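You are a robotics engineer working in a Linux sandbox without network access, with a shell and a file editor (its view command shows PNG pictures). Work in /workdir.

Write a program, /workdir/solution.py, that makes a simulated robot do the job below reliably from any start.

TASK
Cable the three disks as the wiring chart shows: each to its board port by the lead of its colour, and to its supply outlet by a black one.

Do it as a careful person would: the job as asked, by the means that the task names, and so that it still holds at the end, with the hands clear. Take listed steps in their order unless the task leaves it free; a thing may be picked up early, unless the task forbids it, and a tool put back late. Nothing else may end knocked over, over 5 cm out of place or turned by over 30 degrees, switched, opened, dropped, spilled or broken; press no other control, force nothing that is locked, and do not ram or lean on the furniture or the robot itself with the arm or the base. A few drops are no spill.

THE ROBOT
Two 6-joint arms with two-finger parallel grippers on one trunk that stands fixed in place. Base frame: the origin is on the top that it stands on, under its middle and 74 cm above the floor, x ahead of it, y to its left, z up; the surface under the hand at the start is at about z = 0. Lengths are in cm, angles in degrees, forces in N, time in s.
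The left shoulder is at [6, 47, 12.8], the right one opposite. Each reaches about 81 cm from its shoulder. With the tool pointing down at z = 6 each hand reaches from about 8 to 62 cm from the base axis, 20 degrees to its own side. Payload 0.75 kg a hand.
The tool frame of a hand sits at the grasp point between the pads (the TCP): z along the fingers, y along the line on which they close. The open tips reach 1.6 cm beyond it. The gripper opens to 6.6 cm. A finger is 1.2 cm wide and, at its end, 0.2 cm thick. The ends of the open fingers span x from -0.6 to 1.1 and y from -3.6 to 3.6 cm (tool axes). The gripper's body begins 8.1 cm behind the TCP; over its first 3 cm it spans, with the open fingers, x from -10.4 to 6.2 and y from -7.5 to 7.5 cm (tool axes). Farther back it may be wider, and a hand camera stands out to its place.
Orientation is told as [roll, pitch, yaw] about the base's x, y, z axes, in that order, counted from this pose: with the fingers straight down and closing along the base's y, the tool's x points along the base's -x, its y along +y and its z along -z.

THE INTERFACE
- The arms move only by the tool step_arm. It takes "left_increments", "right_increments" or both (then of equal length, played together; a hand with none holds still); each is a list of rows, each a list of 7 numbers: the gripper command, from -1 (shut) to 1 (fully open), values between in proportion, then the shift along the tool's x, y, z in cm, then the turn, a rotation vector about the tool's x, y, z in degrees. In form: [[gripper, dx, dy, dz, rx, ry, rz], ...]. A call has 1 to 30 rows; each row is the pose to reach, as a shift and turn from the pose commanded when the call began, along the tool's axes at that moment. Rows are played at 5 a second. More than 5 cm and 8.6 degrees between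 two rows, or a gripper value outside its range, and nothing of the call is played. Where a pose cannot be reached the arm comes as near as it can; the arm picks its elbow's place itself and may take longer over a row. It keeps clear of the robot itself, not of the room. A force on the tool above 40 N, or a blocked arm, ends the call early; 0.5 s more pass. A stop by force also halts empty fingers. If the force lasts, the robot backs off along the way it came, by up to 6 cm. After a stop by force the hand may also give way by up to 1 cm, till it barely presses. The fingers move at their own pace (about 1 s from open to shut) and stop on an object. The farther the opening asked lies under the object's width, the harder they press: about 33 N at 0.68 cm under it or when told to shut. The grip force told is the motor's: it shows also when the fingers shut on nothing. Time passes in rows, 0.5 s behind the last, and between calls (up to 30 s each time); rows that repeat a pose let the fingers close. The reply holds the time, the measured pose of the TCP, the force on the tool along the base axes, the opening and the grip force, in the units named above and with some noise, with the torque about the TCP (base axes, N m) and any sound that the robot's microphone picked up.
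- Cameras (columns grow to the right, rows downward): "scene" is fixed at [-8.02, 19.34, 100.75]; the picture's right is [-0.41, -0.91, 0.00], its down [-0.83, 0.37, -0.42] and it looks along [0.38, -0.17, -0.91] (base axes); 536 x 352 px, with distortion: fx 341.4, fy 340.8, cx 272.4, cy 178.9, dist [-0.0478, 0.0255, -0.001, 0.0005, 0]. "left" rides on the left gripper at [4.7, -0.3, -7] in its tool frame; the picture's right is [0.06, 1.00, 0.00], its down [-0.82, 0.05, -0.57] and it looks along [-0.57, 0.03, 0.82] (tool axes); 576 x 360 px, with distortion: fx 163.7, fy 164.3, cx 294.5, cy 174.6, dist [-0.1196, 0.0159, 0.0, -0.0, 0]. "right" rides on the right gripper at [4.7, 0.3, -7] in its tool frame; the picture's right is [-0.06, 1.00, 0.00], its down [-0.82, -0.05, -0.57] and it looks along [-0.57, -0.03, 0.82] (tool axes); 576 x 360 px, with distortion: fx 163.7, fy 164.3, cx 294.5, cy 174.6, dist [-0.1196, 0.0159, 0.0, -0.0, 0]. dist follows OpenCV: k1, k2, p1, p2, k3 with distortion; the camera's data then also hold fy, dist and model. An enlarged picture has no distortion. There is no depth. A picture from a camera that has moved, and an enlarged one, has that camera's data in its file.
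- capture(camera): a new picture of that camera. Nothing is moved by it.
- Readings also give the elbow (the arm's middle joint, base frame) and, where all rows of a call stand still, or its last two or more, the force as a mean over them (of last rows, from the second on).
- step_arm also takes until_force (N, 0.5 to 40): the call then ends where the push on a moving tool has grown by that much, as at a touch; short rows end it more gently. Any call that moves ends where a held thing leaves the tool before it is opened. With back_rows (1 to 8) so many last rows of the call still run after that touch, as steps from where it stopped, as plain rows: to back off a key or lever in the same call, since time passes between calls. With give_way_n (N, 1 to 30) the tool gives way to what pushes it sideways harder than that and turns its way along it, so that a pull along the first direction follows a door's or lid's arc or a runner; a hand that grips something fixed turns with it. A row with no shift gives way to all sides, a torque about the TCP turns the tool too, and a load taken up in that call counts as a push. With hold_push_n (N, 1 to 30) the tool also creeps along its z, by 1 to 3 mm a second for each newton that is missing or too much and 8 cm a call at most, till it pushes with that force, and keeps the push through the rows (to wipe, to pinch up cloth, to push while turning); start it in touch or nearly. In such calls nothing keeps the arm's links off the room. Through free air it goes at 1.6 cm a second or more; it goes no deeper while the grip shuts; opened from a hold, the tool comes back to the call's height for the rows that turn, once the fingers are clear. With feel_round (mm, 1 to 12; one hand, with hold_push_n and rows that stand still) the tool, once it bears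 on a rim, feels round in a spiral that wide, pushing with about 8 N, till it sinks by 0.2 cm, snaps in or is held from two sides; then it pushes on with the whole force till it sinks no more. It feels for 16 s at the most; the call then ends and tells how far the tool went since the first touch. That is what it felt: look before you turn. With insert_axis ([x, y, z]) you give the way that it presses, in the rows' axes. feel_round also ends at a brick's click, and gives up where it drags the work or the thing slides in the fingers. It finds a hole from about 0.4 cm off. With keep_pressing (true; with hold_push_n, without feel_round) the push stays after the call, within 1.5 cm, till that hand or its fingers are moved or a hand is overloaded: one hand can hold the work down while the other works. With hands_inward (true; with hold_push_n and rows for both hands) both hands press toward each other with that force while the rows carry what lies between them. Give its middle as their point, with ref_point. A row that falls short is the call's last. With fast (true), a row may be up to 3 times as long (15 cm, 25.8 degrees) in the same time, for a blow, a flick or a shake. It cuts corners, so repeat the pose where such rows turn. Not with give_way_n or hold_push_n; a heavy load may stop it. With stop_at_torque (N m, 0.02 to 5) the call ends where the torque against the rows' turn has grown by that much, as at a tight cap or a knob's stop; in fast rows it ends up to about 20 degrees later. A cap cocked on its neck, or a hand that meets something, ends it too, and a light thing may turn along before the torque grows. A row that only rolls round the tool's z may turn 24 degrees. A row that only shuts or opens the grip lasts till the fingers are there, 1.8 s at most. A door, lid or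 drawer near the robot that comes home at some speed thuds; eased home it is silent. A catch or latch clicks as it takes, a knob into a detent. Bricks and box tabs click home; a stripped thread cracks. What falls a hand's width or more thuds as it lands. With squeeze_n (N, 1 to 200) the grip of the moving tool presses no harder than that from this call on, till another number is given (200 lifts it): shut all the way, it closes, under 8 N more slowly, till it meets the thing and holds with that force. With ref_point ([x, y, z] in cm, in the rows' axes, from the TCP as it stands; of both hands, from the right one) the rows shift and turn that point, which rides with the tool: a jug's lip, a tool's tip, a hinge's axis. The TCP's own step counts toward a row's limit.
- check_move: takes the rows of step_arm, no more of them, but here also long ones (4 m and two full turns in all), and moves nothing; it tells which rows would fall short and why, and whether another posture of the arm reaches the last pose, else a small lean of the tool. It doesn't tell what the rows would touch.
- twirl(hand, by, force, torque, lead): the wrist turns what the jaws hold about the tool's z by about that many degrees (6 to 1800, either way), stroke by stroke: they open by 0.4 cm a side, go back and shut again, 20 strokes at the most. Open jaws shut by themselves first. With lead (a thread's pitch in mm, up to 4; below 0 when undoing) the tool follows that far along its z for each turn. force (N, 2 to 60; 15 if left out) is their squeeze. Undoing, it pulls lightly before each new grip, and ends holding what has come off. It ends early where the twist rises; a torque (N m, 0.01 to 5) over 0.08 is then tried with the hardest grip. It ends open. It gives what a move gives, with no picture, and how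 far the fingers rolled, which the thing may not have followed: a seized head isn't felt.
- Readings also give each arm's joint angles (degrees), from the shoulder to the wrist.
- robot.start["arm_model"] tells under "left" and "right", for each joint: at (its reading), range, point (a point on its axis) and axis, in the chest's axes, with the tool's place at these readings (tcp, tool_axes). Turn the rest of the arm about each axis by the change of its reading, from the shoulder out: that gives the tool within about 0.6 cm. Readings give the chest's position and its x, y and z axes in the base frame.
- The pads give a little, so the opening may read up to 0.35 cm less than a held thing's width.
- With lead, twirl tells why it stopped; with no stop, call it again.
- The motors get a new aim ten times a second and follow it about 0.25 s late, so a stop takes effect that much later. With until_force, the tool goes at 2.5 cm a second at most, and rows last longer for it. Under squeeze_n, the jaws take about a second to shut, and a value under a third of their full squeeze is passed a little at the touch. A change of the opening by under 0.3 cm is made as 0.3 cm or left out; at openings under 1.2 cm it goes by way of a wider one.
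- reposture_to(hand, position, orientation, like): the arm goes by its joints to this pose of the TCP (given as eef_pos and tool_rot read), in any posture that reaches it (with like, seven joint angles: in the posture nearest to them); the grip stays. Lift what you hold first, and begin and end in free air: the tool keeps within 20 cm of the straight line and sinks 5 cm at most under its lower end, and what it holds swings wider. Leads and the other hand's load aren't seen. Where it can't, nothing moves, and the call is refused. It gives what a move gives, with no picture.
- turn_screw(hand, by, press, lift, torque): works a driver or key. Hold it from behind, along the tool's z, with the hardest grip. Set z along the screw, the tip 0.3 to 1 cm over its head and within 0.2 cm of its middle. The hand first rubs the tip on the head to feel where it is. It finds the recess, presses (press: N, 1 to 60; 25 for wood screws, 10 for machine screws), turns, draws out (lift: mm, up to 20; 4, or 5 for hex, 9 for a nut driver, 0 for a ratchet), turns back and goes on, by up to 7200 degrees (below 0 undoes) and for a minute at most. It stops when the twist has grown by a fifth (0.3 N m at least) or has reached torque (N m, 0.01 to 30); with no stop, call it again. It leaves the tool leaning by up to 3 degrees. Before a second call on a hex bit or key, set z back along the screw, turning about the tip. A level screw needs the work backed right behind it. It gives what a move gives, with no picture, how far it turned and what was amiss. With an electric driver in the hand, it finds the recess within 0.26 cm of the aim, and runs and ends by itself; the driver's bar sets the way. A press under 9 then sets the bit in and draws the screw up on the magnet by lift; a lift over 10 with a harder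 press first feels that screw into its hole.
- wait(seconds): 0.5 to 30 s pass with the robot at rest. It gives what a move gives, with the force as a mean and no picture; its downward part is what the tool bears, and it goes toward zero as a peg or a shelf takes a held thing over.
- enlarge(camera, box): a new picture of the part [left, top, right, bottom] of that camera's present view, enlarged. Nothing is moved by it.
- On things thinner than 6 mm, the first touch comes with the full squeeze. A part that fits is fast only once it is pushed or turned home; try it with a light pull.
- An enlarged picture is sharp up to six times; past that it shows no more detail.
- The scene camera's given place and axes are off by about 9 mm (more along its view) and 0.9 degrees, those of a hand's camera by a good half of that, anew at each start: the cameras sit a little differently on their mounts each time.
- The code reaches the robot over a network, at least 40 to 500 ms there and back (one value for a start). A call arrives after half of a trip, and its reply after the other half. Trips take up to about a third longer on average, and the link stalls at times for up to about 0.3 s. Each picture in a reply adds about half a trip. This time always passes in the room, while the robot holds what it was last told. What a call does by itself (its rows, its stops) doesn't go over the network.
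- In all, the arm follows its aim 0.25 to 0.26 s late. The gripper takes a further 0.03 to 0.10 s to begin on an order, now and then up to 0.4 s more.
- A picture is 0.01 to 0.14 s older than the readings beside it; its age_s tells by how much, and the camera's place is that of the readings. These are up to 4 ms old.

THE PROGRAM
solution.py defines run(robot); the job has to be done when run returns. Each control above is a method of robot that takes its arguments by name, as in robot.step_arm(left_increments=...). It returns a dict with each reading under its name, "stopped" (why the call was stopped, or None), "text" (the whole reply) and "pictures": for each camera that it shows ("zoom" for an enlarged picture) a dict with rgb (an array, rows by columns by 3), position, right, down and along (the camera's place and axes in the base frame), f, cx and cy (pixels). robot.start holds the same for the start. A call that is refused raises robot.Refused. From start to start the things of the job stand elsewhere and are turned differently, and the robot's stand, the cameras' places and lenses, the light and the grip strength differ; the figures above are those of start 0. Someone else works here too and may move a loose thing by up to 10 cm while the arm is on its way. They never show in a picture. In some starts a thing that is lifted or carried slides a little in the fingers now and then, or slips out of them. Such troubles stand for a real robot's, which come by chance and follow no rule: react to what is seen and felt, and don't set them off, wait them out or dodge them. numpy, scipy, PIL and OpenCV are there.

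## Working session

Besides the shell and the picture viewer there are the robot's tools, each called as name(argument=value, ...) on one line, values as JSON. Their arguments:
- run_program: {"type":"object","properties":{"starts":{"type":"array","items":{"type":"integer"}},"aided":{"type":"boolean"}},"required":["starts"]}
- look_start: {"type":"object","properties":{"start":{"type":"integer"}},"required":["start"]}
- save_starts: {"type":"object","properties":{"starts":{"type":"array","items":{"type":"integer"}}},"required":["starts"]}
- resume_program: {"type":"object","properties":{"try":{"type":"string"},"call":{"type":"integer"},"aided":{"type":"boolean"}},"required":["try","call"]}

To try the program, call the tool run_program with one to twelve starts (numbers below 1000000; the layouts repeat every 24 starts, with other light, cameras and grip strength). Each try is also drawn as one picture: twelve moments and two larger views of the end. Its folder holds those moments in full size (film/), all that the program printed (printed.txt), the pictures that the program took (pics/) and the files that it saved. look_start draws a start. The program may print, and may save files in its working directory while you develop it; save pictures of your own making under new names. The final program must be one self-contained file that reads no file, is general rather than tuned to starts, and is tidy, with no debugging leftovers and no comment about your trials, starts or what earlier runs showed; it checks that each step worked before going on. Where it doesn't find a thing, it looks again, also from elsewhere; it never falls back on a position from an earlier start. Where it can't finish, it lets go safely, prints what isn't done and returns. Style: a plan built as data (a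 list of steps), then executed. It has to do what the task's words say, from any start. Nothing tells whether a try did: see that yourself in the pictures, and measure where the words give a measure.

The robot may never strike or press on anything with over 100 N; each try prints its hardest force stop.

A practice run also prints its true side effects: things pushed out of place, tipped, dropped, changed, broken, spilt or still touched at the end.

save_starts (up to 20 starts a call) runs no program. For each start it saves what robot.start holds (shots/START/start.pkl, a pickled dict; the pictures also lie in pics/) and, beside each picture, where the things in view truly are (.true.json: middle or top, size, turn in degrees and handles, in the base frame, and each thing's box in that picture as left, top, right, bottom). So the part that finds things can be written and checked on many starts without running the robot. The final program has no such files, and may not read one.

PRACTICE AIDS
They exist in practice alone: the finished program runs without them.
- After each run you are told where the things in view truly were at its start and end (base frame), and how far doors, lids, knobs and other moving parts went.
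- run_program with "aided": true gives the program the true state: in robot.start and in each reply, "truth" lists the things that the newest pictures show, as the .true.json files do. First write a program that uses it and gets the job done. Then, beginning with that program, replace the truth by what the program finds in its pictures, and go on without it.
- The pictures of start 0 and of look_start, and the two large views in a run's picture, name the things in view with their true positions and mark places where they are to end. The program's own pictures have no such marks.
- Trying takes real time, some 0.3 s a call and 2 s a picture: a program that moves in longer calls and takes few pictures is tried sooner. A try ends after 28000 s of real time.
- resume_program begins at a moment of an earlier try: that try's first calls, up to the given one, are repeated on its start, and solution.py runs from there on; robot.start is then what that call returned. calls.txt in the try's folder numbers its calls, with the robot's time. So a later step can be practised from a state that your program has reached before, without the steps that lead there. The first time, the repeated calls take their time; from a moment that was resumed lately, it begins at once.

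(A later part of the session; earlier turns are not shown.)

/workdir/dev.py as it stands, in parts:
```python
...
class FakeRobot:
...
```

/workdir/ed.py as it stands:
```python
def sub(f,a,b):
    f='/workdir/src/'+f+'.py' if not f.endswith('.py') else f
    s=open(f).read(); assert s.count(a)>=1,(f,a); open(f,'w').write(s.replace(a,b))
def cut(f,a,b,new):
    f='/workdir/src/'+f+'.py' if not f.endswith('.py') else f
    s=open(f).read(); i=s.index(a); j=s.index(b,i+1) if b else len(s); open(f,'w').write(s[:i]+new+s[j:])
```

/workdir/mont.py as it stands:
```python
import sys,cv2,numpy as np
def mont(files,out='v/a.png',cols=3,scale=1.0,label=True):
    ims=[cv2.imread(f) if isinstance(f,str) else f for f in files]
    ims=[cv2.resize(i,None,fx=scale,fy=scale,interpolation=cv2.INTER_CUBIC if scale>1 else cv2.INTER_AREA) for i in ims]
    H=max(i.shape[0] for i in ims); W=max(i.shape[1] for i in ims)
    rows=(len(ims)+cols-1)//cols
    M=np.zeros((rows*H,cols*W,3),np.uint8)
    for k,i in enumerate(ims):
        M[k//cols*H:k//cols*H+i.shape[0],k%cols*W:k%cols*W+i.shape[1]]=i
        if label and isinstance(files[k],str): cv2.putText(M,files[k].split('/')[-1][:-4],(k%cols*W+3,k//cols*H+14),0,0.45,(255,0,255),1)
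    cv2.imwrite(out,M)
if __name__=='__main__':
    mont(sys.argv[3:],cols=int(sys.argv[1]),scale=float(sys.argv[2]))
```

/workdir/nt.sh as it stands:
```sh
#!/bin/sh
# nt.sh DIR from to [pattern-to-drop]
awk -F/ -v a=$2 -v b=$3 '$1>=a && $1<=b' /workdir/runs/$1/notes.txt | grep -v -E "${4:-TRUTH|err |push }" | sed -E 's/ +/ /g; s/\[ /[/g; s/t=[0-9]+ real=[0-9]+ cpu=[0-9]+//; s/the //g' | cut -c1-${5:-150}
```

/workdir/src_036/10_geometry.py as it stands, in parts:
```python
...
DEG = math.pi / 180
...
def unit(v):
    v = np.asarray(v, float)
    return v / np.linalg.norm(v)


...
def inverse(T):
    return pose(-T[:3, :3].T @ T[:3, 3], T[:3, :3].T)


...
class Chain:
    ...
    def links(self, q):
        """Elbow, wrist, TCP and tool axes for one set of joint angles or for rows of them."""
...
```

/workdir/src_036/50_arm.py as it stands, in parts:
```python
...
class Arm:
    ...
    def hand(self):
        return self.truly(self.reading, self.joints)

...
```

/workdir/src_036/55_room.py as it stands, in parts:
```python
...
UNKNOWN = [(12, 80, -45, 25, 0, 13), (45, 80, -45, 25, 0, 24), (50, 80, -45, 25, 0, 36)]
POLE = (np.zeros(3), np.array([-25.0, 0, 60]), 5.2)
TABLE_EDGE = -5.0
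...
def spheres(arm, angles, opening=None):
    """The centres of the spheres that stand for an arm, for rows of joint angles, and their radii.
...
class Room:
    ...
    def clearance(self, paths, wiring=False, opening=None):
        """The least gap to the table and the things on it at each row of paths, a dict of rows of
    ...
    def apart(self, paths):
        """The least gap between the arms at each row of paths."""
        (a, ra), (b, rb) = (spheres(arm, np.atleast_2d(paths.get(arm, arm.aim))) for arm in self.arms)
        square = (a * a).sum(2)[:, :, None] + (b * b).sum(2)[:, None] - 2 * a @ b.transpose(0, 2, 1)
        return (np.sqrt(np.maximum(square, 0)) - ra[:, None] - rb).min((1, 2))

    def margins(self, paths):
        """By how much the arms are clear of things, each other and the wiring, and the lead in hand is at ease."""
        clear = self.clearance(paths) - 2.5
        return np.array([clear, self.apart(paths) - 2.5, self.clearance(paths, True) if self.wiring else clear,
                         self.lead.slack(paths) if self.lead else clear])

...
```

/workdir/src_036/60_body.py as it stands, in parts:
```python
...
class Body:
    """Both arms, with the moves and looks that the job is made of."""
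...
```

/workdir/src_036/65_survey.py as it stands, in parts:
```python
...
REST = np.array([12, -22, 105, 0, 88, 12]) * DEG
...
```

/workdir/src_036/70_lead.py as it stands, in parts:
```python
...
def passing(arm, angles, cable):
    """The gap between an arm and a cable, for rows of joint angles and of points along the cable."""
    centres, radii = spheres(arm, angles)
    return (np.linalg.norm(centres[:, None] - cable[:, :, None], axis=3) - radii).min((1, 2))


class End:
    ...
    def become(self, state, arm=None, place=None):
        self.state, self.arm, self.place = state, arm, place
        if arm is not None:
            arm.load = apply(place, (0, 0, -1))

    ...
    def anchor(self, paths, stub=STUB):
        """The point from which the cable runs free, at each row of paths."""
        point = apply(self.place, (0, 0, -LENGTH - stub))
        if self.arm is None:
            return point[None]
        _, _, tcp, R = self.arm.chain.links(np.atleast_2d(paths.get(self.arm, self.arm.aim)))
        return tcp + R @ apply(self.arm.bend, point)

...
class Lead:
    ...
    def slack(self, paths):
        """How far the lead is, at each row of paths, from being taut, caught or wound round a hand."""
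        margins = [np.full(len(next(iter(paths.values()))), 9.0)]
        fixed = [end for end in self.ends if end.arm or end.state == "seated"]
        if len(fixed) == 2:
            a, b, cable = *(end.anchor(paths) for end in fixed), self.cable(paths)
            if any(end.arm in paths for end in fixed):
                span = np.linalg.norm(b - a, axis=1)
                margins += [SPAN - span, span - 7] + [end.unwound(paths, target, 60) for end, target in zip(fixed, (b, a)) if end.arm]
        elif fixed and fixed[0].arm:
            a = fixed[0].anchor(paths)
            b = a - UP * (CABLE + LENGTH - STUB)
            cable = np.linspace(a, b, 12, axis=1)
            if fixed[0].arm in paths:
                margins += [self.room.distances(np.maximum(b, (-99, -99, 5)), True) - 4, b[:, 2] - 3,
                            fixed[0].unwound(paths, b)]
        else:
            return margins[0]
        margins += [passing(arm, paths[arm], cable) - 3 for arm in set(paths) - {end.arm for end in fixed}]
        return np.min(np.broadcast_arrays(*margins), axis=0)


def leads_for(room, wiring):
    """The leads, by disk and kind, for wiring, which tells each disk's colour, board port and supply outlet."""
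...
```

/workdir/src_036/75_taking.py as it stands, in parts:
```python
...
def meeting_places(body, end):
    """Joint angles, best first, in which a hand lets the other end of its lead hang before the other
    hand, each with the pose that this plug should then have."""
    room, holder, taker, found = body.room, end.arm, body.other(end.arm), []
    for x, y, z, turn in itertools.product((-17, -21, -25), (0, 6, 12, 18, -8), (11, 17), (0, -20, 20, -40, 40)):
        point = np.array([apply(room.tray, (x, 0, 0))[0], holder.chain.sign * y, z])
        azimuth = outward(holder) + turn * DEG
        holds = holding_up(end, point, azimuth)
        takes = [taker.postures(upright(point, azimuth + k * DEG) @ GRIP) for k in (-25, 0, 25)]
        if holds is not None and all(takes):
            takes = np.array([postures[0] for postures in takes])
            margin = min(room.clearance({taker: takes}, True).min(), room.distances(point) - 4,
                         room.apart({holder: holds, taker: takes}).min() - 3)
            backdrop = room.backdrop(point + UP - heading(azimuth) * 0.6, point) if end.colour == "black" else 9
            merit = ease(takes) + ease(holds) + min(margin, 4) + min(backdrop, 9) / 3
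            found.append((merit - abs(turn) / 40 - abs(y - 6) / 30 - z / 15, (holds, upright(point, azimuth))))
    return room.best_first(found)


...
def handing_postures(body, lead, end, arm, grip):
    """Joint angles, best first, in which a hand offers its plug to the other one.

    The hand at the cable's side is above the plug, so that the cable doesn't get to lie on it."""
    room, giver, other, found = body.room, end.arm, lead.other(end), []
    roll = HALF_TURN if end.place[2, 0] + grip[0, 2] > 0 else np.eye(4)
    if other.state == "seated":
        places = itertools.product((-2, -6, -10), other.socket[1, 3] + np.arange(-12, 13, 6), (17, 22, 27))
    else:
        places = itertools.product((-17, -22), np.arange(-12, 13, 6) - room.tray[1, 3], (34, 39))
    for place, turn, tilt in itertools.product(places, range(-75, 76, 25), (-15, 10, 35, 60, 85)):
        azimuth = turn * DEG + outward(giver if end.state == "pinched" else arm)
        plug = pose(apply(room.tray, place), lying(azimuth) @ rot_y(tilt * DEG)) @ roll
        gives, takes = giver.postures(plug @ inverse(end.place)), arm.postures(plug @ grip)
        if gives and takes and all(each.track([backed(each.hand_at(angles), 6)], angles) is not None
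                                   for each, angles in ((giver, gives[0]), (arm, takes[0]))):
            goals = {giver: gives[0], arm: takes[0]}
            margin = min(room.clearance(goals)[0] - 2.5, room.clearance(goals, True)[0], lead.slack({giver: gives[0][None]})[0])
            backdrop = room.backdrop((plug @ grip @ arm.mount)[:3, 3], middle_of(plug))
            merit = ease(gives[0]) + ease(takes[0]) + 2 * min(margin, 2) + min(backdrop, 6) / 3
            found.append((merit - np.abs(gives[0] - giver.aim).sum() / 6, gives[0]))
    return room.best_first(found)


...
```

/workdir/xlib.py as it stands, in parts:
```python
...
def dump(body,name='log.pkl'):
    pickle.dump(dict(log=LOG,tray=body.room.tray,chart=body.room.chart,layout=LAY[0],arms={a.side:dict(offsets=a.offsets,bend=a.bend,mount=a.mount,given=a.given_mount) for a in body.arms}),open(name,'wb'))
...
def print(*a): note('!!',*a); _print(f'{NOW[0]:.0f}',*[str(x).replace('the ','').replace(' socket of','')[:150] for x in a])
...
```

```bash
cd /workdir && grep -h -E "ASTRAY|!!" runs/036_start{2,5,16,21}/notes.txt | sed -E 's/ +/ /g; s/array//g; s/\[ /[/g' | cut -c1-250; cat sim.py; cat sim2.py | head -70
```

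```text
556/224/55 !! the black lead from the power socket of disk 3 to supply outlet 3: the left arm can't reach
594/237/59 !! the black lead from the power socket of disk 3 to supply outlet 3: the left arm can't reach
1549/605/133 ASTRAY [('l', ([12., -22., 105., 0., 88., 12.]), ([-0., -0., 0., -0., 0., -0.])), ('r', ([27., -35., 136., -142., -37., 134.]), ([24., 12., -9., 42., 38., -21.]))]
1549/605/133 !! inspect: the right arm hasn't followed
1660/651/150 !! END t=1660 real=1959 cpu=62 {'snap': 12, 'pop': 0}
464/212/51 ASTRAY [('l', ([12., -22., 105., -0., 88., 12.]), ([0., -0., -0., -0., -0., 0.])), ('r', ([24., -11., 152., 33., 33., 99.]), ([0., -1., -0., -0., 2., -0.]))]
464/212/51 !! the black lead from the power socket of disk 3 to supply outlet 3: stopped in row 1 (right hand): the force on the tool passed its limit at 56 N (the readings are from after the stop); the commanded pose is now the measured one
598/269/62 ASTRAY [('l', ([91., 21., 39., -163., -63., 158.]), ([14., -23., 59., 40., 90., -39.])), ('r', ([12., -22., 105., 0., 88., 12.]), ([0., -0., -0., -0., -0., 0.]))]
598/269/62 !! the black lead from the power socket of disk 3 to supply outlet 3: the left arm hasn't followed
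606/276/63 !! get_in_step: reposture_to was refused: it found no way there; nothing moved
827/385/86 ASTRAY [('l', ([102., 19., 43., -14., 59., 9.]), ([0., -15., 28., -22., -6., -83.])), ('r', ([12., -22., 105., 0., 88., 12.]), ([0., -0., -0., -0., -0., 0.]))]
827/385/86 !! the black lead from the power socket of disk 2 to supply outlet 2: the left arm hasn't followed
834/392/87 !! get_in_step: reposture_to was refused: it found no way there; nothing moved
1512/697/152 !! END t=1512 real=1953 cpu=87 {'snap': 12, 'pop': 0}
1769/792/183 ASTRAY [('l', ([53., -11., 108., 5., 25., -7.]), ([5., 2., -9., 3., 8., -1.])), ('r', ([67., -3., 98., 133., -61., -104.]), ([1., -0., 7., -19., 14., 16.]))]
1769/792/183 !! the red lead from the data socket of disk 1 to board port 1: stopped in row 21 (left hand): the held thing left the tool; the commanded pose is now the measured one
1772/795/184 !! check_hold: the left hand has no good hold of the plug
1772/795/184 !! check_grip: the left hand has no good hold of the plug
2104/925/218 !! ENOUGH
2104/925/218 !! END t=2104 real=2772 cpu=101 {'snap': 12}
1261/541/128 !! the black lead from the power socket of disk 1 to supply outlet 1: the left hand has no good hold of the plug
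1263/543/128 !! check_hold: the left hand has no good hold of the plug
1263/543/128 !! check_grip: the left hand has no good hold of the plug
1267/546/129 !! get_in_step: reposture_to was refused: it found no way there; nothing moved
1337/562/134 !! the black lead from the power socket of disk 1 to supply outlet 1: the plug isn't where it was
1765/742/171 !! END t=1765 real=2181 cpu=107 {'snap': 12, 'pop': 0}
import dev
from dev import *
import traceback
G=dev.__dict__; G['note']=lambda *a:None; G['snapshot']=lambda *a:None; G['U6']=np.ones(6); rng=np.random.default_rng(1)
class Pic:
    e={}
    def __init__(s,c): s.camera=c
ROWS=[0]; SING=[0]
def play(self,paths,hold=0,strain=None):
    ROWS[0]+=len(next(iter(paths.values()))); SING[0]+=np.any([np.abs(np.array(r)[:,4])<STRAIGHT_WRIST for r in paths.values()],axis=0).sum()
    for arm,rows in paths.items():
        arm.told=arm.joints=rows[-1]-arm.offsets; arm.reading=arm.command=arm.chain.tool(arm.told)
        if arm.opening>0: arm.width=arm.opening
def grip(self,arm,opening,**o): arm.opening=opening; arm.width=opening or 1.48
Body.play=play; Body.grip=grip; Body.wait=lambda s,t:None; Body.look=Body.peer=lambda s,arm,*a,**k:Pic(arm.hand@arm.mount); Body.get_in_step=lambda s,a:setattr(a,"in_step",True); G["check_tray"]=lambda *a:0; G['check_grip']=lambda *a:None
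G['check_hold']=lambda b,e:None
G['refit_plug']=lambda p,c,k,g,s,e:(g,0.9)
HID={}
def hanging(pics,colour,kind,guess,reach):
    end=[e for e in BODY.room.lead.ends if e.state=='hanging'][0]; holder=BODY.room.lead.other(end).arm; key=id(end.place)
    if key not in HID: HID[key]=(end.place,inverse(holder.hand)@pose(rng.normal(0,1.5,3))@end.place@motion(np.r_[0,0,0,rng.normal(0,8,2)*DEG,rng.normal(0,20)*DEG]))
    return 0.7,holder.hand@HID[key][1]
G['hanging_plug']=hanging
G['sight_socket']=lambda body,arm,end,plug: body.room.tray@end.socket
G['push']=lambda b,a,e,s,spot:set_down(b,a,e,s) or True
G['standing_out']=lambda *a:0.0
_way=Room.way
def way(self,goals):
    t=time.time(); r=_way(self,goals)
    if DBG and (r is None or time.time()-t>3):
        paths={a:np.linspace(a.aim,q,9) for a,q in goals.items()}
        print('   way',r is not None,round(time.time()-t,1),[(a.side,(a.aim/DEG).round(),(q/DEG).round()) for a,q in goals.items()]); print(self.margins(paths).round(1))
    return r
Room.way=way; DBG=len(sys.argv)>2 and sys.argv[2]=='d'
def layout(n):
    f='layouts.pkl'; D=pickle.load(open(f,'rb')) if glob.glob(f) else {}
    return D[n]
def simulate(n,order=ORDER,verbose=False):
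    global BODY
    tray,chart,plugs=layout(n); body=BODY=Body(FakeRobot(n)); room=body.room; room.tray,room.chart=tray,chart
    body.plugs=[Sighting(s,c,{'data':DATA,'wide':WIDE,'thick':THICK}[k],T,0) for s,c,k,T in plugs]
    PL=list(body.plugs)
    for arm in body.arms: play(body,{arm:REST[None]})
    leads=leads_for(room,{1:('red',1,1),2:('yellow',2,2),3:('blue',3,3)}); t0=time.time(); ROWS[0]=SING[0]=0; out=[]
    for k in order:
        lead=room.lead=leads[k]; body.plugs=[p for p in PL if p.colour==lead.colour]; s=f'{lead.colour[:3]}{k[0]}:'
        try:
            for step in plan_lead(body,lead):
                s+=f' {step.action.__name__[:4]}-{step.arm.side[0]}{lead.ends.index(step.end)}'; t=time.time()
                if step.action is pick: near=sorted((o for o in PL if o.colour==lead.colour),key=lambda o:gap(o.place,step.details[0].place)[0])[:2]; PL=[o for o in PL if not any(o is k for k in near)]
                step.action(body,lead,step.end,step.arm,*step.details)
                if time.time()-t>4: s+=f'[{time.time()-t:.0f}s]'
        except Trouble as e:
            s+=f' !!{e} @'+'/'.join(f.name for f in traceback.extract_tb(e.__traceback__)[1:])
            for arm in body.arms: arm.opening=OPEN; arm.load=np.zeros(3); play(body,{arm:REST[None]})
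        out.append(s)
    print(n,tray[:2,3],f'{time.time()-t0:.0f}s rows',ROWS[0],'singular',SING[0]); print('   '+'\n   '.join(s for s in out if verbose or '!!' in s or '[' in s))
if __name__=='__main__':
    for n in eval(sys.argv[1]): simulate(n,verbose=len(sys.argv)>2)
import sys; ARGS=sys.argv[1:]; sys.argv=['x']
import sim
from sim import *
import random
G['LOG']=[]; G['TAG']=['']; G['clock']=lambda:''
def note(*a):
    if a[0].isupper() and a[0]!='INSPECT': print(' ',a[0].lower()[:6]+'-'+a[1][0]+('0' if 'disk' in a[2] else '1'),end='')
G['note']=note
G['print']=lambda s:print('\n   !',s.replace('the ','').replace('socket of ','')[:90],end='')
P=float(ARGS[1])
def risk(p,what):
    if random.random()<p*P: raise Trouble('injected '+what)
G['check_grip']=lambda *a:risk(0.3,'grip')
G['check_hold']=lambda b,e:risk(0.12,'hold')
def push(b,a,e,s,spot):
    set_down(b,a,e,s); ok=random.random()>0.3*P; b.heard['snap']+=ok; return ok
G['push']=push
G['standing_out']=lambda *a:0.7 if (hash(a[2].name)+int(a[0].time/300))%9==0 else 0.0
_play=Body.play
def play2(self,paths,hold=0,strain=None):
    self.time+=0.2*len(next(iter(paths.values())))+1; _play(self,paths); risk(0.004,'stop')
Body.play=play2
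def survey_(body):
    sim.BODY=body; tray,chart,plugs=layout(N); body.room.tray,body.room.chart=tray,chart
    body.PL=[Sighting(s,c,{'data':DATA,'wide':WIDE,'thick':THICK}[k],T,0) for s,c,k,T in plugs]
    for arm in body.arms: play(body,{arm:REST[None]})
    body.leads=leads_for(body.room,{1:('red',1,1),2:('yellow',2,2),3:('blue',3,3)})
def scan_table(body,colour,turn):
    print(f'\n{body.time:.0f} {colour}:',end='')
    body.plugs=[p for p in body.PL if p.colour==colour]; body.handles=[(apply(p.place,(0,0,-8))*(1,1,0)+(0,0,.25),math.atan2(p.place[1,2],p.place[0,2]),2.6) for p in body.plugs]
    if random.random()<0.2*P: body.plugs=[]
G['scan_table']=scan_table; JOB[0]=(survey_,)
for N in eval(ARGS[0]):
    random.seed(N); t=time.time(); run(FakeRobot(N)); print('\n== layout',N,'time',round(sim.BODY.time),'real',round(time.time()-t),[l.fitted for l in sim.BODY.leads.values()])
```

```bash
cd /workdir && export OMP_NUM_THREADS=1 && cat > t47.py <<'E'
from dev import *
L=pickle.load(open('runs/036_start5/log.pkl','rb'))
body=Body(FakeRobot(5)); room=body.room; room.tray,room.chart=L['tray'],L['chart']; a=body.left; a.opening=0; a.width=1.5
print(room.tray[:3,3])
def pole(q):
    c,r=spheres(a,np.array([q])*DEG); c=c[0]
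    foot,top,rad=POLE; al=np.clip((c-foot)@unit(top-foot),0,None); d=np.linalg.norm(c-foot-al[:,None]*unit(top-foot),axis=1)-r
    k=d.argmin(); e,w,t,R=a.chain.links(np.array(q)*DEG)
    print(q,'axis gap %.1f'%d[k],'sphere',k,c[k],'tcp',t,'wrist',w,'z',R[:,2],'apart',room.apart({a:np.array(q)*DEG,body.right:REST}))
for q in ([105,-2,98,-123,27,119],[91,21,39,-163,-63,158],[102,4,71,-36,53,-74],[102,19,43,-14,59,9]): pole(q)
for t in np.linspace(0,1,6): pole((np.array([102,4,71,-36,53,-74])*(1-t)+t*np.array([102,19,43,-14,59,9])).round().tolist())
E
python3 t47.py; ./nt.sh 036_start5 560 640; ./nt.sh 036_start5 800 870; grep -h meeting runs/03[46]_start*/notes.txt | sed -E 's/\[ +/[/g; s/ +/ /g' | awk '{print $3,$0}' | tr -d '[' | sort -n | head -24 | cut -d' ' -f2-
```

```text
[23.03 -6.43  0.09]
[105, -2, 98, -123, 27, 119] axis gap 6.6 sphere 44 [-8.18  1.46 38.42] tcp [-0.37 -6.19 42.9 ] wrist [-3.   13.4  39.85] z [ 0.13 -0.98  0.15] apart [35.31]
[91, 21, 39, -163, -63, 158] axis gap 13.0 sphere 42 [-4.05 -1.92 45.28] tcp [ -0.23 -11.62  43.43] wrist [ 5.26  4.67 53.65] z [-0.27 -0.81 -0.51] apart [29.92]
[102, 4, 71, -36, 53, -74] axis gap 7.2 sphere 20 [-8.99  1.18 42.88] tcp [ 4.37 -5.84 40.7 ] wrist [-1.7  10.75 50.06] z [ 0.3  -0.83 -0.47] apart [34.6]
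[102, 19, 43, -14, 59, 9] axis gap 8.4 sphere 44 [-9.1  -1.98 45.08] tcp [ -2.18 -11.41  43.44] wrist [-2.72  5.99 53.29] z [ 0.03 -0.87 -0.49] apart [30.6]
[102.0, 4.0, 71.0, -36.0, 53.0, -74.0] axis gap 7.2 sphere 20 [-8.99  1.18 42.88] tcp [ 4.37 -5.84 40.7 ] wrist [-1.7  10.75 50.06] z [ 0.3  -0.83 -0.47] apart [34.6]
[102.0, 7.0, 65.0, -32.0, 54.0, -57.0] axis gap 7.3 sphere 45 [-9.87 -0.44 45.55] tcp [ 3.25 -7.18 41.69] wrist [-1.93  9.69 51.11] z [ 0.26 -0.84 -0.47] apart [33.49]
[102.0, 10.0, 60.0, -27.0, 55.0, -41.0] axis gap 8.7 sphere 47 [-10.18  -0.53  50.34] tcp [ 1.82 -8.42 41.76] wrist [-2.17  8.55 51.55] z [ 0.2  -0.85 -0.49] apart [32.64]
[102.0, 13.0, 54.0, -23.0, 57.0, -24.0] axis gap 9.5 sphere 43 [-7.08 -0.79 43.74] tcp [ 0.71 -9.4  42.44] wrist [-2.36  7.67 52.39] z [ 0.15 -0.85 -0.5 ] apart [31.94]
[102.0, 16.0, 49.0, -18.0, 58.0, -8.0] axis gap 9.2 sphere 42 [-7.03 -1.88 42.31] tcp [ -0.86 -10.48  42.51] wrist [-2.57  6.67 52.65] z [ 0.09 -0.86 -0.51] apart [31.19]
[102.0, 19.0, 43.0, -14.0, 59.0, 9.0] axis gap 8.4 sphere 44 [-9.1  -1.98 45.08] tcp [ -2.18 -11.41  43.44] wrist [-2.72  5.99 53.29] z [ 0.03 -0.87 -0.49] apart [30.6]
565/252/57 HAND_OVER left supply outlet 3 57 
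565/253/58 hold 1.47 0.97 [0.08 0.01 0. -0.15 4.09 -0.17] [-0.27 0. -2.07]
573/255/59 hold 1.47 1.0 [0. -0. -0. -0.04 0.23 0.01] [0.28 0. -2.06]
573/255/59 handing [6.32 -2.92 38.71] [-0.41 0.89 0.17] [81.4 3.58 57.06 16.14 93.6 151.16]
581/258/60 close in 0.89 [-0.15 -0.2 -0.08 -0.21 1.7 0.1 ]
584/260/61 close in 0.91 [0.02 0.02 0.05 -0.03 -0.67 -0.35]
586/262/61 at grasp [-0.01 -0.04 -0.06 0.04 0.17 0.02] [3. 11.6 -5.1]
588/263/61 against giver [-0.11 -0.22 -0.04 -0.1 1.13 -0.19] 1.47
596/267/62 hold 1.47 0.97 [-0.08 -0.01 -0.11 -0.11 -0.27 0.45] [0.12 0.01 -1.12]
596/268/62 TAKE right power socket of disk 3 62 
598/269/62 ASTRAY [('l', array([91., 21., 39., -163., -63., 158.]), array([14., -23., 59., 40., 90., -39.])), ('r', array([12., -22., 105., 0., 88., 1
598/269/62 !! black lead from power socket of disk 3 to supply outlet 3: left arm hasn't followed
600/272/63 hold 1.47 0.98 [-0. 0. -0.01 -0.1 0.04 -0.06] [0.12 0.01 -1.11]
604/274/63 RESYNC right False [12. -20. 85. -0. 105. 12.] [-0. -2. 1. 0. -0. -1.]
606/276/63 TAKE right power socket of disk 3 63 
606/276/63 RESYNC left False [105. -2. 98. -123. 27. 120.] [0. 0. -0. 0. -0. -0.]
606/276/63 !! get_in_step: reposture_to was refused: it found no way there; nothing moved
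611/277/63 RESYNC left False [102. 19. 43. -14. 60. 9.] [-0. 1. -2. 0. 1. -1.]
612/278/63 meeting [-1.86 -18. 11. ] -90.0 [100.87 18.61 43.04 -10.86 59.33 10.73]
624/283/65 hanging 0.61 [-2.99 0.01 0.27] [-0.21 0.1 -0.97] -24.71
629/285/66 close in 0.96 [-0.05 0.04 0.05 -0.82 0.63 0.26]
631/287/67 close in 0.99 [-0.04 -0.02 -0.01 0.04 0.09 0.33]
634/289/67 at grasp [0.01 0.04 0.03 -0.16 0.12 -0.02] [3. -5.3 2.1]
635/291/68 hold 2.37 0.97 [0.02 0.01 -0.07 0.1 0.19 0.37] [-0.28 -0.01 -1.85]
635/292/68 PLUG_IN right power socket of disk 3 68 
805/373/84 close in 0.88 [0.05 0.23 -0.24 0.15 1.44 0.22]
808/375/85 close in 0.75 [-0.04 -0.04 0.05 -0.11 -0.47 -0.25]
810/377/85 at grasp [-0.08 0.09 -0.08 0.13 -0.1 -0.05] [2.2 12.2 -6.7]
812/378/85 against giver [0.02 0.26 -0.2 -0.13 0.93 -0.02] 1.47
821/382/86 hold 1.47 0.93 [-0.02 0. -0.01 -0.44 -0.36 0.34] [0. 0.01 -1.54]
821/383/86 TAKE right power socket of disk 2 86 
827/385/86 ASTRAY [('l', array([102., 19., 43., -14., 59., 9.]), array([0., -15., 28., -22., -6., -83.])), ('r', array([12., -22., 105., 0., 88., 12.]
827/385/86 !! black lead from power socket of disk 2 to supply outlet 2: left arm hasn't followed
828/388/87 hold 1.47 0.88 [-0. 0. -0. -0.41 0.24 -0.02] [0.01 0.02 -1.54]
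832/390/87 RESYNC right False [12. -20. 85. -0. 105. 12.] [-0. -1. -0. -0. 0. -0.]
834/392/87 TAKE right power socket of disk 2 87 
834/392/87 RESYNC left False [102. 4. 71. -36. 53. -74.] [0. 0. -0. -0. 0. 0.]
834/392/87 !! get_in_step: reposture_to was refused: it found no way there; nothing moved
840/393/87 RESYNC left False [91. 22. 38. 17. 63. -22.] [-0. 1. -2. -0. 1. 0.]
841/394/87 meeting [-1.86 -18. 11. ] -110.0 [89.38 21.81 38.5 20.78 62.99 -20.55]
853/399/89 hanging 0.24 [0.29 -3.55 4.32] [0.09 -0.01 -1. ] 19.42
868/402/90 hanging 0.48 [2.49 -1.74 0.65] [0.24 -0.02 -0.97] 19.42
868/402/90 hanging 0.36 [2.3 -1.61 0.99] [0.28 -0.04 -0.96] 19.89
1148/528/117 meeting -1.86 18. 11. ] 130.0 86.36 35.29 47.29 98.5 43.44 89.78]
612/278/63 meeting -1.86 -18. 11. ] -90.0 100.87 18.61 43.04 -10.86 59.33 10.73]
841/394/87 meeting -1.86 -18. 11. ] -110.0 89.38 21.81 38.5 20.78 62.99 -20.55]
1140/500/127 meeting -0.13 18. 11. ] 130.0 83.87 33.83 49.66 98.84 45.99 88.17]
1336/580/145 meeting -0.13 18. 11. ] 130.0 82.65 30.96 59.89 -63.44 -51.2 -108.58]
1064/453/107 meeting -0.04 18. 11. ] 130.0 83.89 34.26 48.69 97.18 45.86 90.33]
164/69/27 meeting -0.04 -12. 11. ] -90.0 98.39 10.89 84.94 29.11 -17.43 150.6 ]
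186/76/29 meeting -0.04 -7. 14. ] -67.96 104.94 3.57 85.04 73.89 -30.93 103.19]
838/366/90 meeting -0.04 18. 11. ] 130.0 83.97 34.46 47.66 95.38 45.59 91.6 ]
1211/526/124 meeting 1.37 18. 11. ] 130.0 82.59 34.81 46.03 -87.61 -46.45 -85.28]
1336/610/131 meeting 2.12 -12. 17. ] -90.0 94.96 18.4 48.81 171.78 -32.79 7.62]
143/68/26 meeting 2.12 -12. 17. ] -90.0 95.15 18.48 48.66 170.81 -33.21 8.33]
323/147/39 meeting 2.12 -12. 17. ] -90.0 95.18 18.91 47.58 170.88 -34.09 8.48]
1452/575/135 meeting 2.61 -12. 17. ] -90.0 94.75 13.88 55.06 -9.29 31.24 -171.2 ]
176/68/26 meeting 2.61 -12. 17. ] -90.0 94.45 18.46 48.65 -7.86 33.26 -172.61]
409/157/43 meeting 2.61 -12. 17. ] -90.0 94.42 17.94 49.76 -7.9 32.23 -172.41]
920/359/84 meeting 3.19 18. 11. ] 130.0 80.42 35.44 46.48 96.16 48.92 92.27]
161/67/26 meeting 3.44 -12. 17. ] -90.0 93.16 18.6 48.07 175.18 -33.67 4.72]
360/149/40 meeting 3.44 -12. 17. ] -90.0 93.33 18.49 48.65 174.11 -32.7 5.77]
1632/702/173 meeting 3.86 -18. 17. ] -90.0 92.64 25.94 44.22 171.47 -18.63 7.97]
1655/709/175 meeting 3.86 -18. 15. ] -65.93 98.38 25.38 46.04 124.05 -28.71 51.71]
1100/507/112 meeting 6.1 -6. 17. ] -90.0 89.46 -2.63 58.95 1.05 65.14 -1.24]
294/120/44 meeting 7.46 -6. 17. ] -50.0 104.75 9.12 75.86 81.38 -54.9 90.81]
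1205/510/121 meeting 7.5 -8. 17. ] 70.0 100.38 -25.27 117.25 57.4 -33.87 117.46]
```

```bash
cd /workdir && ./nt.sh 036_start16 1590 1800; ls runs/036_start16 | grep -E "snap_1[67]"; cat sp.py; grep -n -E "^(78[0-9]|79[0-3])\b" runs/036_start16/calls.txt | cut -c1-200
```

```text
1591/716/166 against giver [0.16 0.21 0.09 -0.17 -0.18 0.36] 1.47
1602/720/167 hold 1.47 0.94 [0.06 -0. -0.11 -0.09 -0.14 -0.29] [-0.28 0. -1.88]
1602/721/167 PLUG_IN right supply outlet 1 167 
1611/723/167 above [('seated', array([8.94, 9.1 , 17.33])), ('held', array([-2.05, -4.51, 26.21]))]
1611/724/167 tray 0.79 0.02
1615/726/168 hold 1.47 0.92 [0.01 0.01 -0.01 0.19 -0.13 0.74] [-0.3 -0.01 -1.88]
1615/727/169 socket 0.75 [-0.07 0.04 -0.15 -0.17 0.37 0.02]
1615/727/169 spot (0, 0)
1631/735/169 heard: snap plug_in
1646/742/170 SCAN  [('redd', 0.62, 0.01, 18.0, -3.0), ('redd', 0.73, 0.0, 22.0, -0.0)]
1646/742/170 PICK right board port 1 170 
1662/746/171 close in 0.97 [0.03 0.06 0.15 -4.27 -0.13 -0.05]
1664/748/172 close in 1.0 [-0.01 -0. -0. 0.01 0.16 0.18]
1667/750/172 at grasp [0.1 0.04 -0.03 0.14 0. 0.23] [2.7 25.9 -2.2]
1669/752/173 hold 1.47 1.0 [0.05 0. -0.05 -0.14 0.1 -0.1 ] [-0. 0. -2.03]
1683/758/173 HAND_OVER left board port 1 173 
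1683/759/174 hold 1.47 0.99 [-0.03 0. 0.01 0.1 0.68 0.46] [0.04 -0. -2.04]
1695/762/175 hold 1.49 1.0 [-0.02 -0.03 0.01 0.48 0.42 -0.44] [0.08 0.01 -2.05]
1695/762/175 handing [9.99 -15.75 34.36] [-0.42 0.87 -0.25] [74.41 -15.01 81.63 10.9 99.92 142.47]
1708/765/176 close in 0.8 [-0.05 -0.25 -0.11 -0.34 -2.6 -0.63]
1711/767/177 close in 0.8 [0.15 0.08 0.26 -0.09 0.59 -0.3 ]
1715/769/177 at grasp [0. 0.03 -0.01 -0.09 -0.35 0.09] [0.4 16. -4.4]
1716/770/177 against giver [0.09 -0.22 0.19 -0.3 -2. -0.94] 1.47
1726/774/178 hold 1.47 0.95 [-0.04 -0.01 -0.07 0.01 -0.39 0.69] [-0. 0.01 -1.27]
1726/775/178 TAKE right data socket of disk 1 178 
1737/777/178 meeting [11.45 -6. 17. ] -90.0 [79.23 -3.36 60.5 10.74 63.07 -10.92]
1750/782/180 hanging 0.62 [0.78 -1.28 -1.06] [0.09 -0.01 -1. ] 0.96
1754/784/181 close in 1.0 [0.03 0.03 -0.03 -0.04 0.57 0.36]
1757/786/182 close in 1.0 [0.02 0.02 -0.06 0.25 0.16 0.32]
1760/788/182 at grasp [0.02 0.13 0.01 -0.13 0.04 0.34] [-3.1 -10.4 -2.1]
1762/790/183 hold 1.47 1.0 [-0.02 -0.01 -0.09 0.21 -0.06 -0.16] [-0.29 0. -1.86]
1762/791/183 PLUG_IN right data socket of disk 1 183 
1769/792/183 ASTRAY [('l', array([53., -11., 108., 5., 25., -7.]), array([5., 2., -9., 3., 8., -1.])), ('r', array([67., -3., 98., 133., -61., -104.])
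1769/792/183 !! red lead from data socket of disk 1 to board port 1: stopped in row 21 (left hand): held thing left tool; commanded pose is now measur
1772/795/184 hold 1.47 1.0 [-0. 0. -0. -0.05 0.05 -0.3 ] [-0.29 0. -1.86]
1772/795/184 !! check_hold: left hand has no good hold of plug
1772/795/184 !! check_grip: left hand has no good hold of plug
1776/797/184 RESYNC left False [57. -18. 96. 7. 44. -7.] [0. -1. 0. -0. -1. 0.]
1782/799/184 HAND_OVER left data socket of disk 1 184 
1782/800/185 hold 1.47 1.0 [-0. -0. -0. 0.02 -0. -0.11] [-0.29 0. -1.86]
1782/800/185 RESYNC right False [68. -4. 105. 114. -47. -87.] [-0. 0. -0. 0. 0. -0.]
1796/804/186 hold 1.47 0.97 [0.05 0.02 -0.01 -0.55 1.48 -0.03] [-0.28 -0. -1.86]
1796/804/186 handing [7.89 2.44 37.82] [-0.62 0.53 0.58] [63.2 8.31 79.41 -105.27 -78.1 -83.8 ]
snap_1602_hand_over.jpg
snap_1640_plug_in.jpg
snap_1683_pick.jpg
snap_1726_hand_over.jpg
snap_1762_take.jpg
snap_1769_plug_in.jpg
import cv2,glob,sys
from mont import mont
ims=[]
for a in sys.argv[2:]:
    n,ts=a.split(':'); fs=sorted(glob.glob(f'runs/{sys.argv[1]}_start{n}/snap_*.jpg'))
    for t in map(int,ts.split(',')):
        f=min(fs,key=lambda f:abs(int(f.split('snap_')[1][:4])-t))
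        im=((cv2.imread(f)/255.)**0.6*255).astype('uint8'); cv2.putText(im,n+':'+f.split('snap_')[1][:-4],(3,14),0,0.5,(255,0,255),1); ims.append(im)
mont(ims,cols=3)
780:780 1745.8 s enlarge
781:781 1749.5 s step_arm
782:782 1749.8 s enlarge
783:783 1754.3 s step_arm
784:784 1754.6 s enlarge
785:785 1757.0 s step_arm
786:786 1757.3 s enlarge
787:787 1758.9 s step_arm
788:788 1760.3 s step_arm
789:789 1762.0 s step_arm
790:790 1762.4 s enlarge
791:791 1762.9 s enlarge
792:792 1769.4 s step_arm
793:793 1769.7 s enlarge
```

```bash
cd /workdir && export OMP_NUM_THREADS=1 && python3 sp.py 036 16:1762,1769 && cat > t48.py <<'E'
from dev import *
L=pickle.load(open('runs/036_start16/log.pkl','rb'))
body=Body(FakeRobot(16)); room=body.room; room.tray,room.chart=L['tray'],L['chart']
leads=leads_for(room,{1:('red',1,1),2:('yellow',2,2),3:('blue',3,3)}); lead=room.lead=leads[1,'data']
for a in body.arms:
    a.offsets,a.bend,a.mount=(L['arms'][a.side][k] for k in('offsets','bend','mount')); a.opening=0; a.width=1.47
el,er=L['log'][177],L['log'][182]
lead.ends[1].become('pinched',body.left,inverse(el['hand'])@el['place']); lead.ends[0].become('held',body.right,inverse(er['hand'])@er['place'])
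print(el['side'],er['side'],er['joints']/DEG,room.tray[:3,3])
q0={body.left:np.array([79.23,-3.36,60.5,10.74,63.07,-10.92])*DEG,body.right:er['joints']}
q1={body.left:np.array([58,-9,99,8,33,-8])*DEG,body.right:np.array([68,-3,105,114,-47,-88])*DEG}
paths={a:np.linspace(q0[a],q1[a],7) for a in q0}
print(room.margins(paths).round(1))
for e in lead.ends: print(e.anchor(paths).round(1))
print(np.linalg.norm(lead.ends[0].anchor(paths)-lead.ends[1].anchor(paths),axis=1))
for a in q0: print(a.chain.links(paths[a])[3][:,:,2].round(2))
E
python3 t48.py
```

```text
left right [ 78.6 -16.6 130.4  16.8  22.  -23.7] [ 28.28 -26.6    0.  ]
[[ 9.8 10.2 10.2 10.2 10.2 10.2 10.1]
 [14.2  8.   4.5  4.9  3.2  3.6  6.2]
 [ 9.8 10.2 10.2 10.2 10.2 10.2 10.1]
 [-4.5 -0.   0.4 -2.6 -3.6  0.8  5.3]]
[[11.4 -7.6 19.8]
 [14.  -4.  24.9]
 [18.3 -2.2 29.5]
 [23.6 -2.3 32.7]
 [28.9 -4.  34. ]
 [33.1 -6.7 33.4]
 [35.7 -9.8 31.1]]
[[11.4 -4.  45. ]
 [15.1 -4.3 42.4]
 [18.8 -4.2 39.7]
 [22.4 -3.5 36.8]
 [25.9 -2.3 33.8]
 [29.2 -0.6 30.8]
 [32.1  1.5 27.8]]
[25.47 17.54 10.37  4.41  3.43  7.76 12.32]
[[-0.   -0.87 -0.49]
 [ 0.06 -0.86 -0.5 ]
 [ 0.13 -0.85 -0.51]
 [ 0.2  -0.83 -0.51]
 [ 0.26 -0.81 -0.52]
 [ 0.32 -0.78 -0.53]
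 [ 0.38 -0.75 -0.54]]
[[ 0.03  0.71 -0.7 ]
 [ 0.1   0.86 -0.51]
 [ 0.26  0.91 -0.33]
 [ 0.46  0.86 -0.21]
 [ 0.67  0.72 -0.19]
 [ 0.81  0.52 -0.27]
 [ 0.85  0.31 -0.43]]
```

View /workdir/v/a.png

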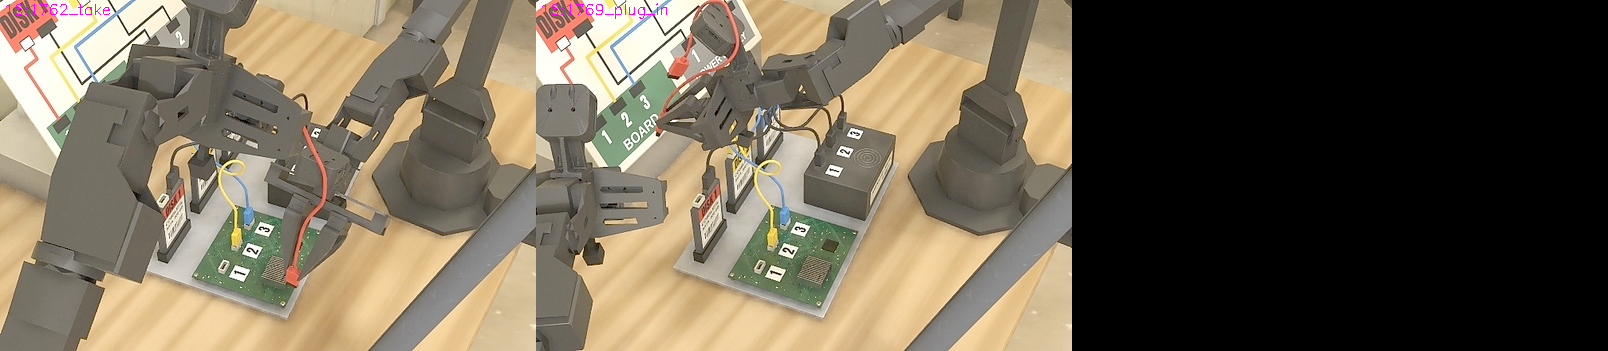

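```bash
cd /workdir && export OMP_NUM_THREADS=1 && python3 - <<'E'
from ed import *
sub('src/70_lead.py','''"""How far the lead is, at each row of paths, from being taut, caught or wound round a hand."""''','''"""Margins, each for all rows of paths, against the lead's being taut, caught or wound round a hand."""''')
sub('src/70_lead.py','''            return margins[0]
        margins += [passing(arm, paths[arm], cable) - 3 for arm in set(paths) - {end.arm for end in fixed}]
        return np.min(np.broadcast_arrays(*margins), axis=0)''','''            return np.array(margins)
        margins += [passing(arm, paths[arm], cable) - 3 for arm in set(paths) - {end.arm for end in fixed}]
        return np.array(np.broadcast_arrays(*margins))''')
sub('src/55_room.py','''return np.array([clear, self.apart(paths) - 2.5, self.clearance(paths, True) if self.wiring else clear,
                         self.lead''','''return np.vstack([clear, self.apart(paths) - 2.5, self.clearance(paths, True) if self.wiring else clear,
                          self.lead''')
sub('src/55_room.py','60]), 5.2)','60]), 6.3)')
sub('src/75_taking.py','lead.slack({giver: gives[0][None]})[0])','lead.slack({giver: gives[0][None]}).min())')
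sub('src/75_taking.py','''room.apart({holder: holds, taker: takes}).min() - 3)''','''room.clearance({holder: holds})[0] - 1.5, room.apart({holder: holds, taker: takes}).min() - 3)''')
E
./build.sh wd.py xlib.py; cat dev.py | head -20; python3 -c "
import pickle;print(sorted(pickle.load(open('layouts.pkl','rb'))))"
(timeout 560 python3 sim.py "range(0,24,2)" > s1.txt 2>&1 &) ; timeout 560 python3 sim.py "range(1,24,2)" > s2.txt 2>&1; sleep 5; cat s1.txt s2.txt
```

```text
import glob,pickle,json,sys,time
exec(''.join(open(f).read() for f in sorted(glob.glob('/workdir/src/[0-9][0-9]_*.py'))))
from mont import mont
np.set_printoptions(precision=2,suppress=True,linewidth=200)
def campose(c): return pose(c['position'],Rotation.from_matrix(np.array([c['right'],c['down'],c['along']]).T).as_matrix())
def readpose(o,side): return pose(o[side+'_eef_pos'],Rotation.from_euler('xyz',o[side+'_tool_rot'],degrees=True).as_matrix()@np.diag([-1.,1,-1]))
def loadpic(f):
    c=json.load(open(f[:-4]+'.json')); c['rgb']=cv2.imread(f)[...,::-1].copy(); return Picture(c,campose(c))
def overlay(pic,items,k=1.0,gamma=0.6):
    im=cv2.resize(((pic.rgb[...,::-1]/255.)**gamma*255).astype(np.uint8),None,fx=k,fy=k,interpolation=cv2.INTER_CUBIC)
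    for j,(shape,place) in enumerate(items):
        for u,v in ((shape.marks(pic,place,3)[1]+0.5)*k-0.5).round().astype(int): im[v,u]=[(255,0,255),(255,255,0),(0,255,0)][j%3]
    return im
class FakeRobot:
    def __init__(s,n): s.start=pickle.load(open(f'/workdir/shots/{n%24}/start.pkl','rb'))
def load_survey(d,n):
    o=pickle.load(open(d+'/survey.pkl','rb')); body=Body(FakeRobot(n)); body.room.tray=o['tray']; pics=[]
    for a in body.arms:
        m=o['arms'][a.side]; a.offsets,a.bend,a.mount,a.given_mount=m['offsets'],m['bend'],m['mount'],m['given']
    for e in o['log']:
[1, 2, 3, 4, 5, 6, 7, 8, 9, 10, 11, 12, 13, 14, 15, 16, 18, 19, 20, 21, 22, 23]
Traceback (most recent call last):
  File "/workdir/sim.py", line 59, in <module>
    for n in eval(sys.argv[1]): simulate(n,verbose=len(sys.argv)>2)
                                ~~~~~~~~^^^^^^^^^^^^^^^^^^^^^^^^^^^
  File "/workdir/sim.py", line 40, in simulate
    tray,chart,plugs=layout(n); body=BODY=Body(FakeRobot(n)); room=body.room; room.tray,room.chart=tray,chart
                     ~~~~~~^^^
  File "/workdir/sim.py", line 37, in layout
    return D[n]
           ~^^^
KeyError: 0
1 [31.16 -6.34] 28s rows 3254 singular 37
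   red1: pick-l0 take-r1 plug-l0[7s] plug-r1
3 [32.22 -7.33] 28s rows 3502 singular 63
   
5 [23.01 -6.41] 31s rows 3080 singular 67
   bla1: !!there is no way to fit it @plan_lead
   red1: pick-l0 take-r1[5s] plug-l0 plug-r1
7 [ 32.37 -10.37] 35s rows 3547 singular 78
   red1: pick-l0 take-r1 plug-l0[7s] plug-r1
9 [29.4 -0.8] 24s rows 2650 singular 36
   bla2: pick-r1 take-l0 plug-l0[5s] plug-r1
   bla1: !!there is no way to fit it @plan_lead
11 [28.5  -0.35] 26s rows 3217 singular 32
   
13 [32.33 -5.79] 28s rows 3394 singular 45
   red1: pick-l0 take-r1 plug-l0[4s] plug-r1
15 [24.69 -1.13] 27s rows 3217 singular 26
   yel2: pick-l1 take-r0 !!the right arm can't get at the hanging plug @take/find_in_reach
Traceback (most recent call last):
  File "/workdir/sim.py", line 59, in <module>
    for n in eval(sys.argv[1]): simulate(n,verbose=len(sys.argv)>2)
                                ~~~~~~~~^^^^^^^^^^^^^^^^^^^^^^^^^^^
  File "/workdir/sim.py", line 40, in simulate
    tray,chart,plugs=layout(n); body=BODY=Body(FakeRobot(n)); room=body.room; room.tray,room.chart=tray,chart
                     ~~~~~~^^^
  File "/workdir/sim.py", line 37, in layout
    return D[n]
           ~^^^
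KeyError: 17
```

```bash
cd /workdir && export OMP_NUM_THREADS=1 && python3 - <<'E'
import pickle
D=pickle.load(open('layouts.pkl','rb'))
for n in (0,17,5,9,10,12,14,16,21): D[n]=pickle.load(open(f'runs/036_start{n}/log.pkl','rb'))['layout']
pickle.dump(D,open('layouts.pkl','wb'))
E
(timeout 560 python3 sim.py "range(0,24,2)" > s1.txt 2>&1 &) ; timeout 560 python3 sim.py "(5,9,15,15,15,17,19,21,23)" > s2.txt 2>&1; sleep 100; cat s1.txt s2.txt | grep -v '^ *$'
```

```text
0 [34.28 -5.07] 23s rows 3175 singular 33
2 [28.07 -5.75] 26s rows 3146 singular 45
   yel2: pick-l1 take-r0 !!the right arm can't get at the hanging plug @take/find_in_reach
4 [36.78  0.38] 24s rows 3631 singular 40
6 [27.93  0.53] 25s rows 2945 singular 29
   bla2: pick-r1 take-l0 !!the hanging plug is nowhere to be seen @take/find_in_reach/find_hanging
8 [27.61 -5.87] 31s rows 3306 singular 48
   red1: pick-l0 take-r1 plug-l0[8s] plug-r1
10 [32.61 -4.77] 26s rows 3250 singular 74
12 [33.5  -6.96] 28s rows 3282 singular 55
   red1: pick-l0 take-r1 plug-l0[5s] plug-r1
14 [28.41  0.11] 20s rows 3139 singular 54
   yel2: pick-l0 take-r1 !!the right arm can't get at the hanging plug @take/find_in_reach
16 [ 28.28 -26.6 ] 32s rows 4171 singular 46
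18 [33.92 -5.32] 22s rows 3284 singular 28
20 [24.85 -2.25] 44s rows 3212 singular 59
   bla2: pick-r1 take-l0[4s] plug-l0[6s] plug-r1
   red1: pick-l0 take-r1 plug-l0[10s] plug-r1
22 [26.64 -6.33] 27s rows 3308 singular 36
   bla1: pick-r1 take-l0[5s] plug-l0 plug-r1
5 [23.03 -6.43] 34s rows 3382 singular 49
   bla1: pick-r1 take-l0[5s] plug-l0 plug-r1
9 [29.42 -0.87] 25s rows 3285 singular 85
15 [24.69 -1.13] 31s rows 3385 singular 38
   bla1: pick-r1 take-l0[4s] plug-l0 plug-r1
15 [24.69 -1.13] 30s rows 3447 singular 26
15 [24.69 -1.13] 32s rows 3361 singular 34
   bla1: pick-r1 take-l0[5s] plug-l0 plug-r1
17 [35.89 -6.72] 28s rows 3409 singular 61
19 [31.63 -5.72] 42s rows 3534 singular 52
   bla1: pick-r1 take-l0 plug-l0[18s] plug-r1
21 [26.36 -6.31] 37s rows 3842 singular 45
   red1: pick-l0 take-r1[5s] plug-l0[6s] plug-r1
23 [32.71 -2.07] 27s rows 3461 singular 66
```

```bash
cd /workdir && export OMP_NUM_THREADS=1 && python3 - <<'E'
from ed import *
sub('src/55_room.py','POLE = (np.zeros(3), np.array([-25.0, 0, 60]), 6.3)','POLE = (np.zeros(3), np.array([-23.3, 0, 60]), 5.0)')
E
(timeout 560 python3 sim.py "(2,2,2,6,6,6,14,14,14)" > s1.txt 2>&1 &) ; timeout 560 python3 sim.py "(5,5,15,15,20,20,22,22,21)" > s2.txt 2>&1; sleep 3; cat s1.txt s2.txt | grep -v '^ *$'
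```

```text
2 [28.07 -5.75] 26s rows 3013 singular 48
2 [28.07 -5.75] 28s rows 3114 singular 39
   yel2: pick-l1 take-r0 !!the right arm can't get at the hanging plug @take/find_in_reach
2 [28.07 -5.75] 48s rows 3241 singular 53
   bla2: pick-r1 take-l0[8s] plug-l0[15s] plug-r1
   bla1: pick-r1 take-l0[5s] plug-l0 plug-r1
6 [27.93  0.53] 34s rows 3341 singular 42
   bla2: pick-r1 take-l0[8s] plug-l0 plug-r1
6 [27.93  0.53] 24s rows 3203 singular 23
6 [27.93  0.53] 28s rows 3047 singular 25
   bla1: pick-r1 take-l0[4s] plug-l0 plug-r1
   red1: pick-l1 hand-r1 take-l0 !!the left arm can't get at the hanging plug @take/find_in_reach
14 [28.41  0.11] 24s rows 3269 singular 56
14 [28.41  0.11] 24s rows 3340 singular 52
14 [28.41  0.11] 26s rows 3249 singular 53
5 [23.03 -6.43] 41s rows 3426 singular 68
   bla1: pick-r1 take-l0[7s] plug-l0[4s] plug-r1
   red1: pick-l0 take-r1 plug-l0[5s] plug-r1
5 [23.03 -6.43] 49s rows 3716 singular 82
   bla1: pick-r1 take-l0[6s] plug-l0 plug-r1
   red1: pick-l0 take-r1[11s] plug-l0 plug-r1
15 [24.69 -1.13] 34s rows 3334 singular 26
   bla2: pick-r1 take-l0[4s] plug-l0 plug-r1
   bla1: pick-r1 take-l0[4s] plug-l0 plug-r1
15 [24.69 -1.13] 33s rows 3424 singular 41
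20 [24.85 -2.25] 39s rows 3303 singular 56
   red1: pick-l0 take-r1[5s] plug-l0 plug-r1
20 [24.85 -2.25] 32s rows 3192 singular 39
22 [26.64 -6.33] 31s rows 3436 singular 44
   bla1: pick-r1 take-l0 plug-l0[6s] plug-r1
22 [26.64 -6.33] 26s rows 3352 singular 48
21 [26.36 -6.31] 56s rows 3943 singular 57
   bla1: pick-r0 hand-l0 take-r1 let_-l0[4s] take-l0[8s] plug-l0[18s] plug-r1
```

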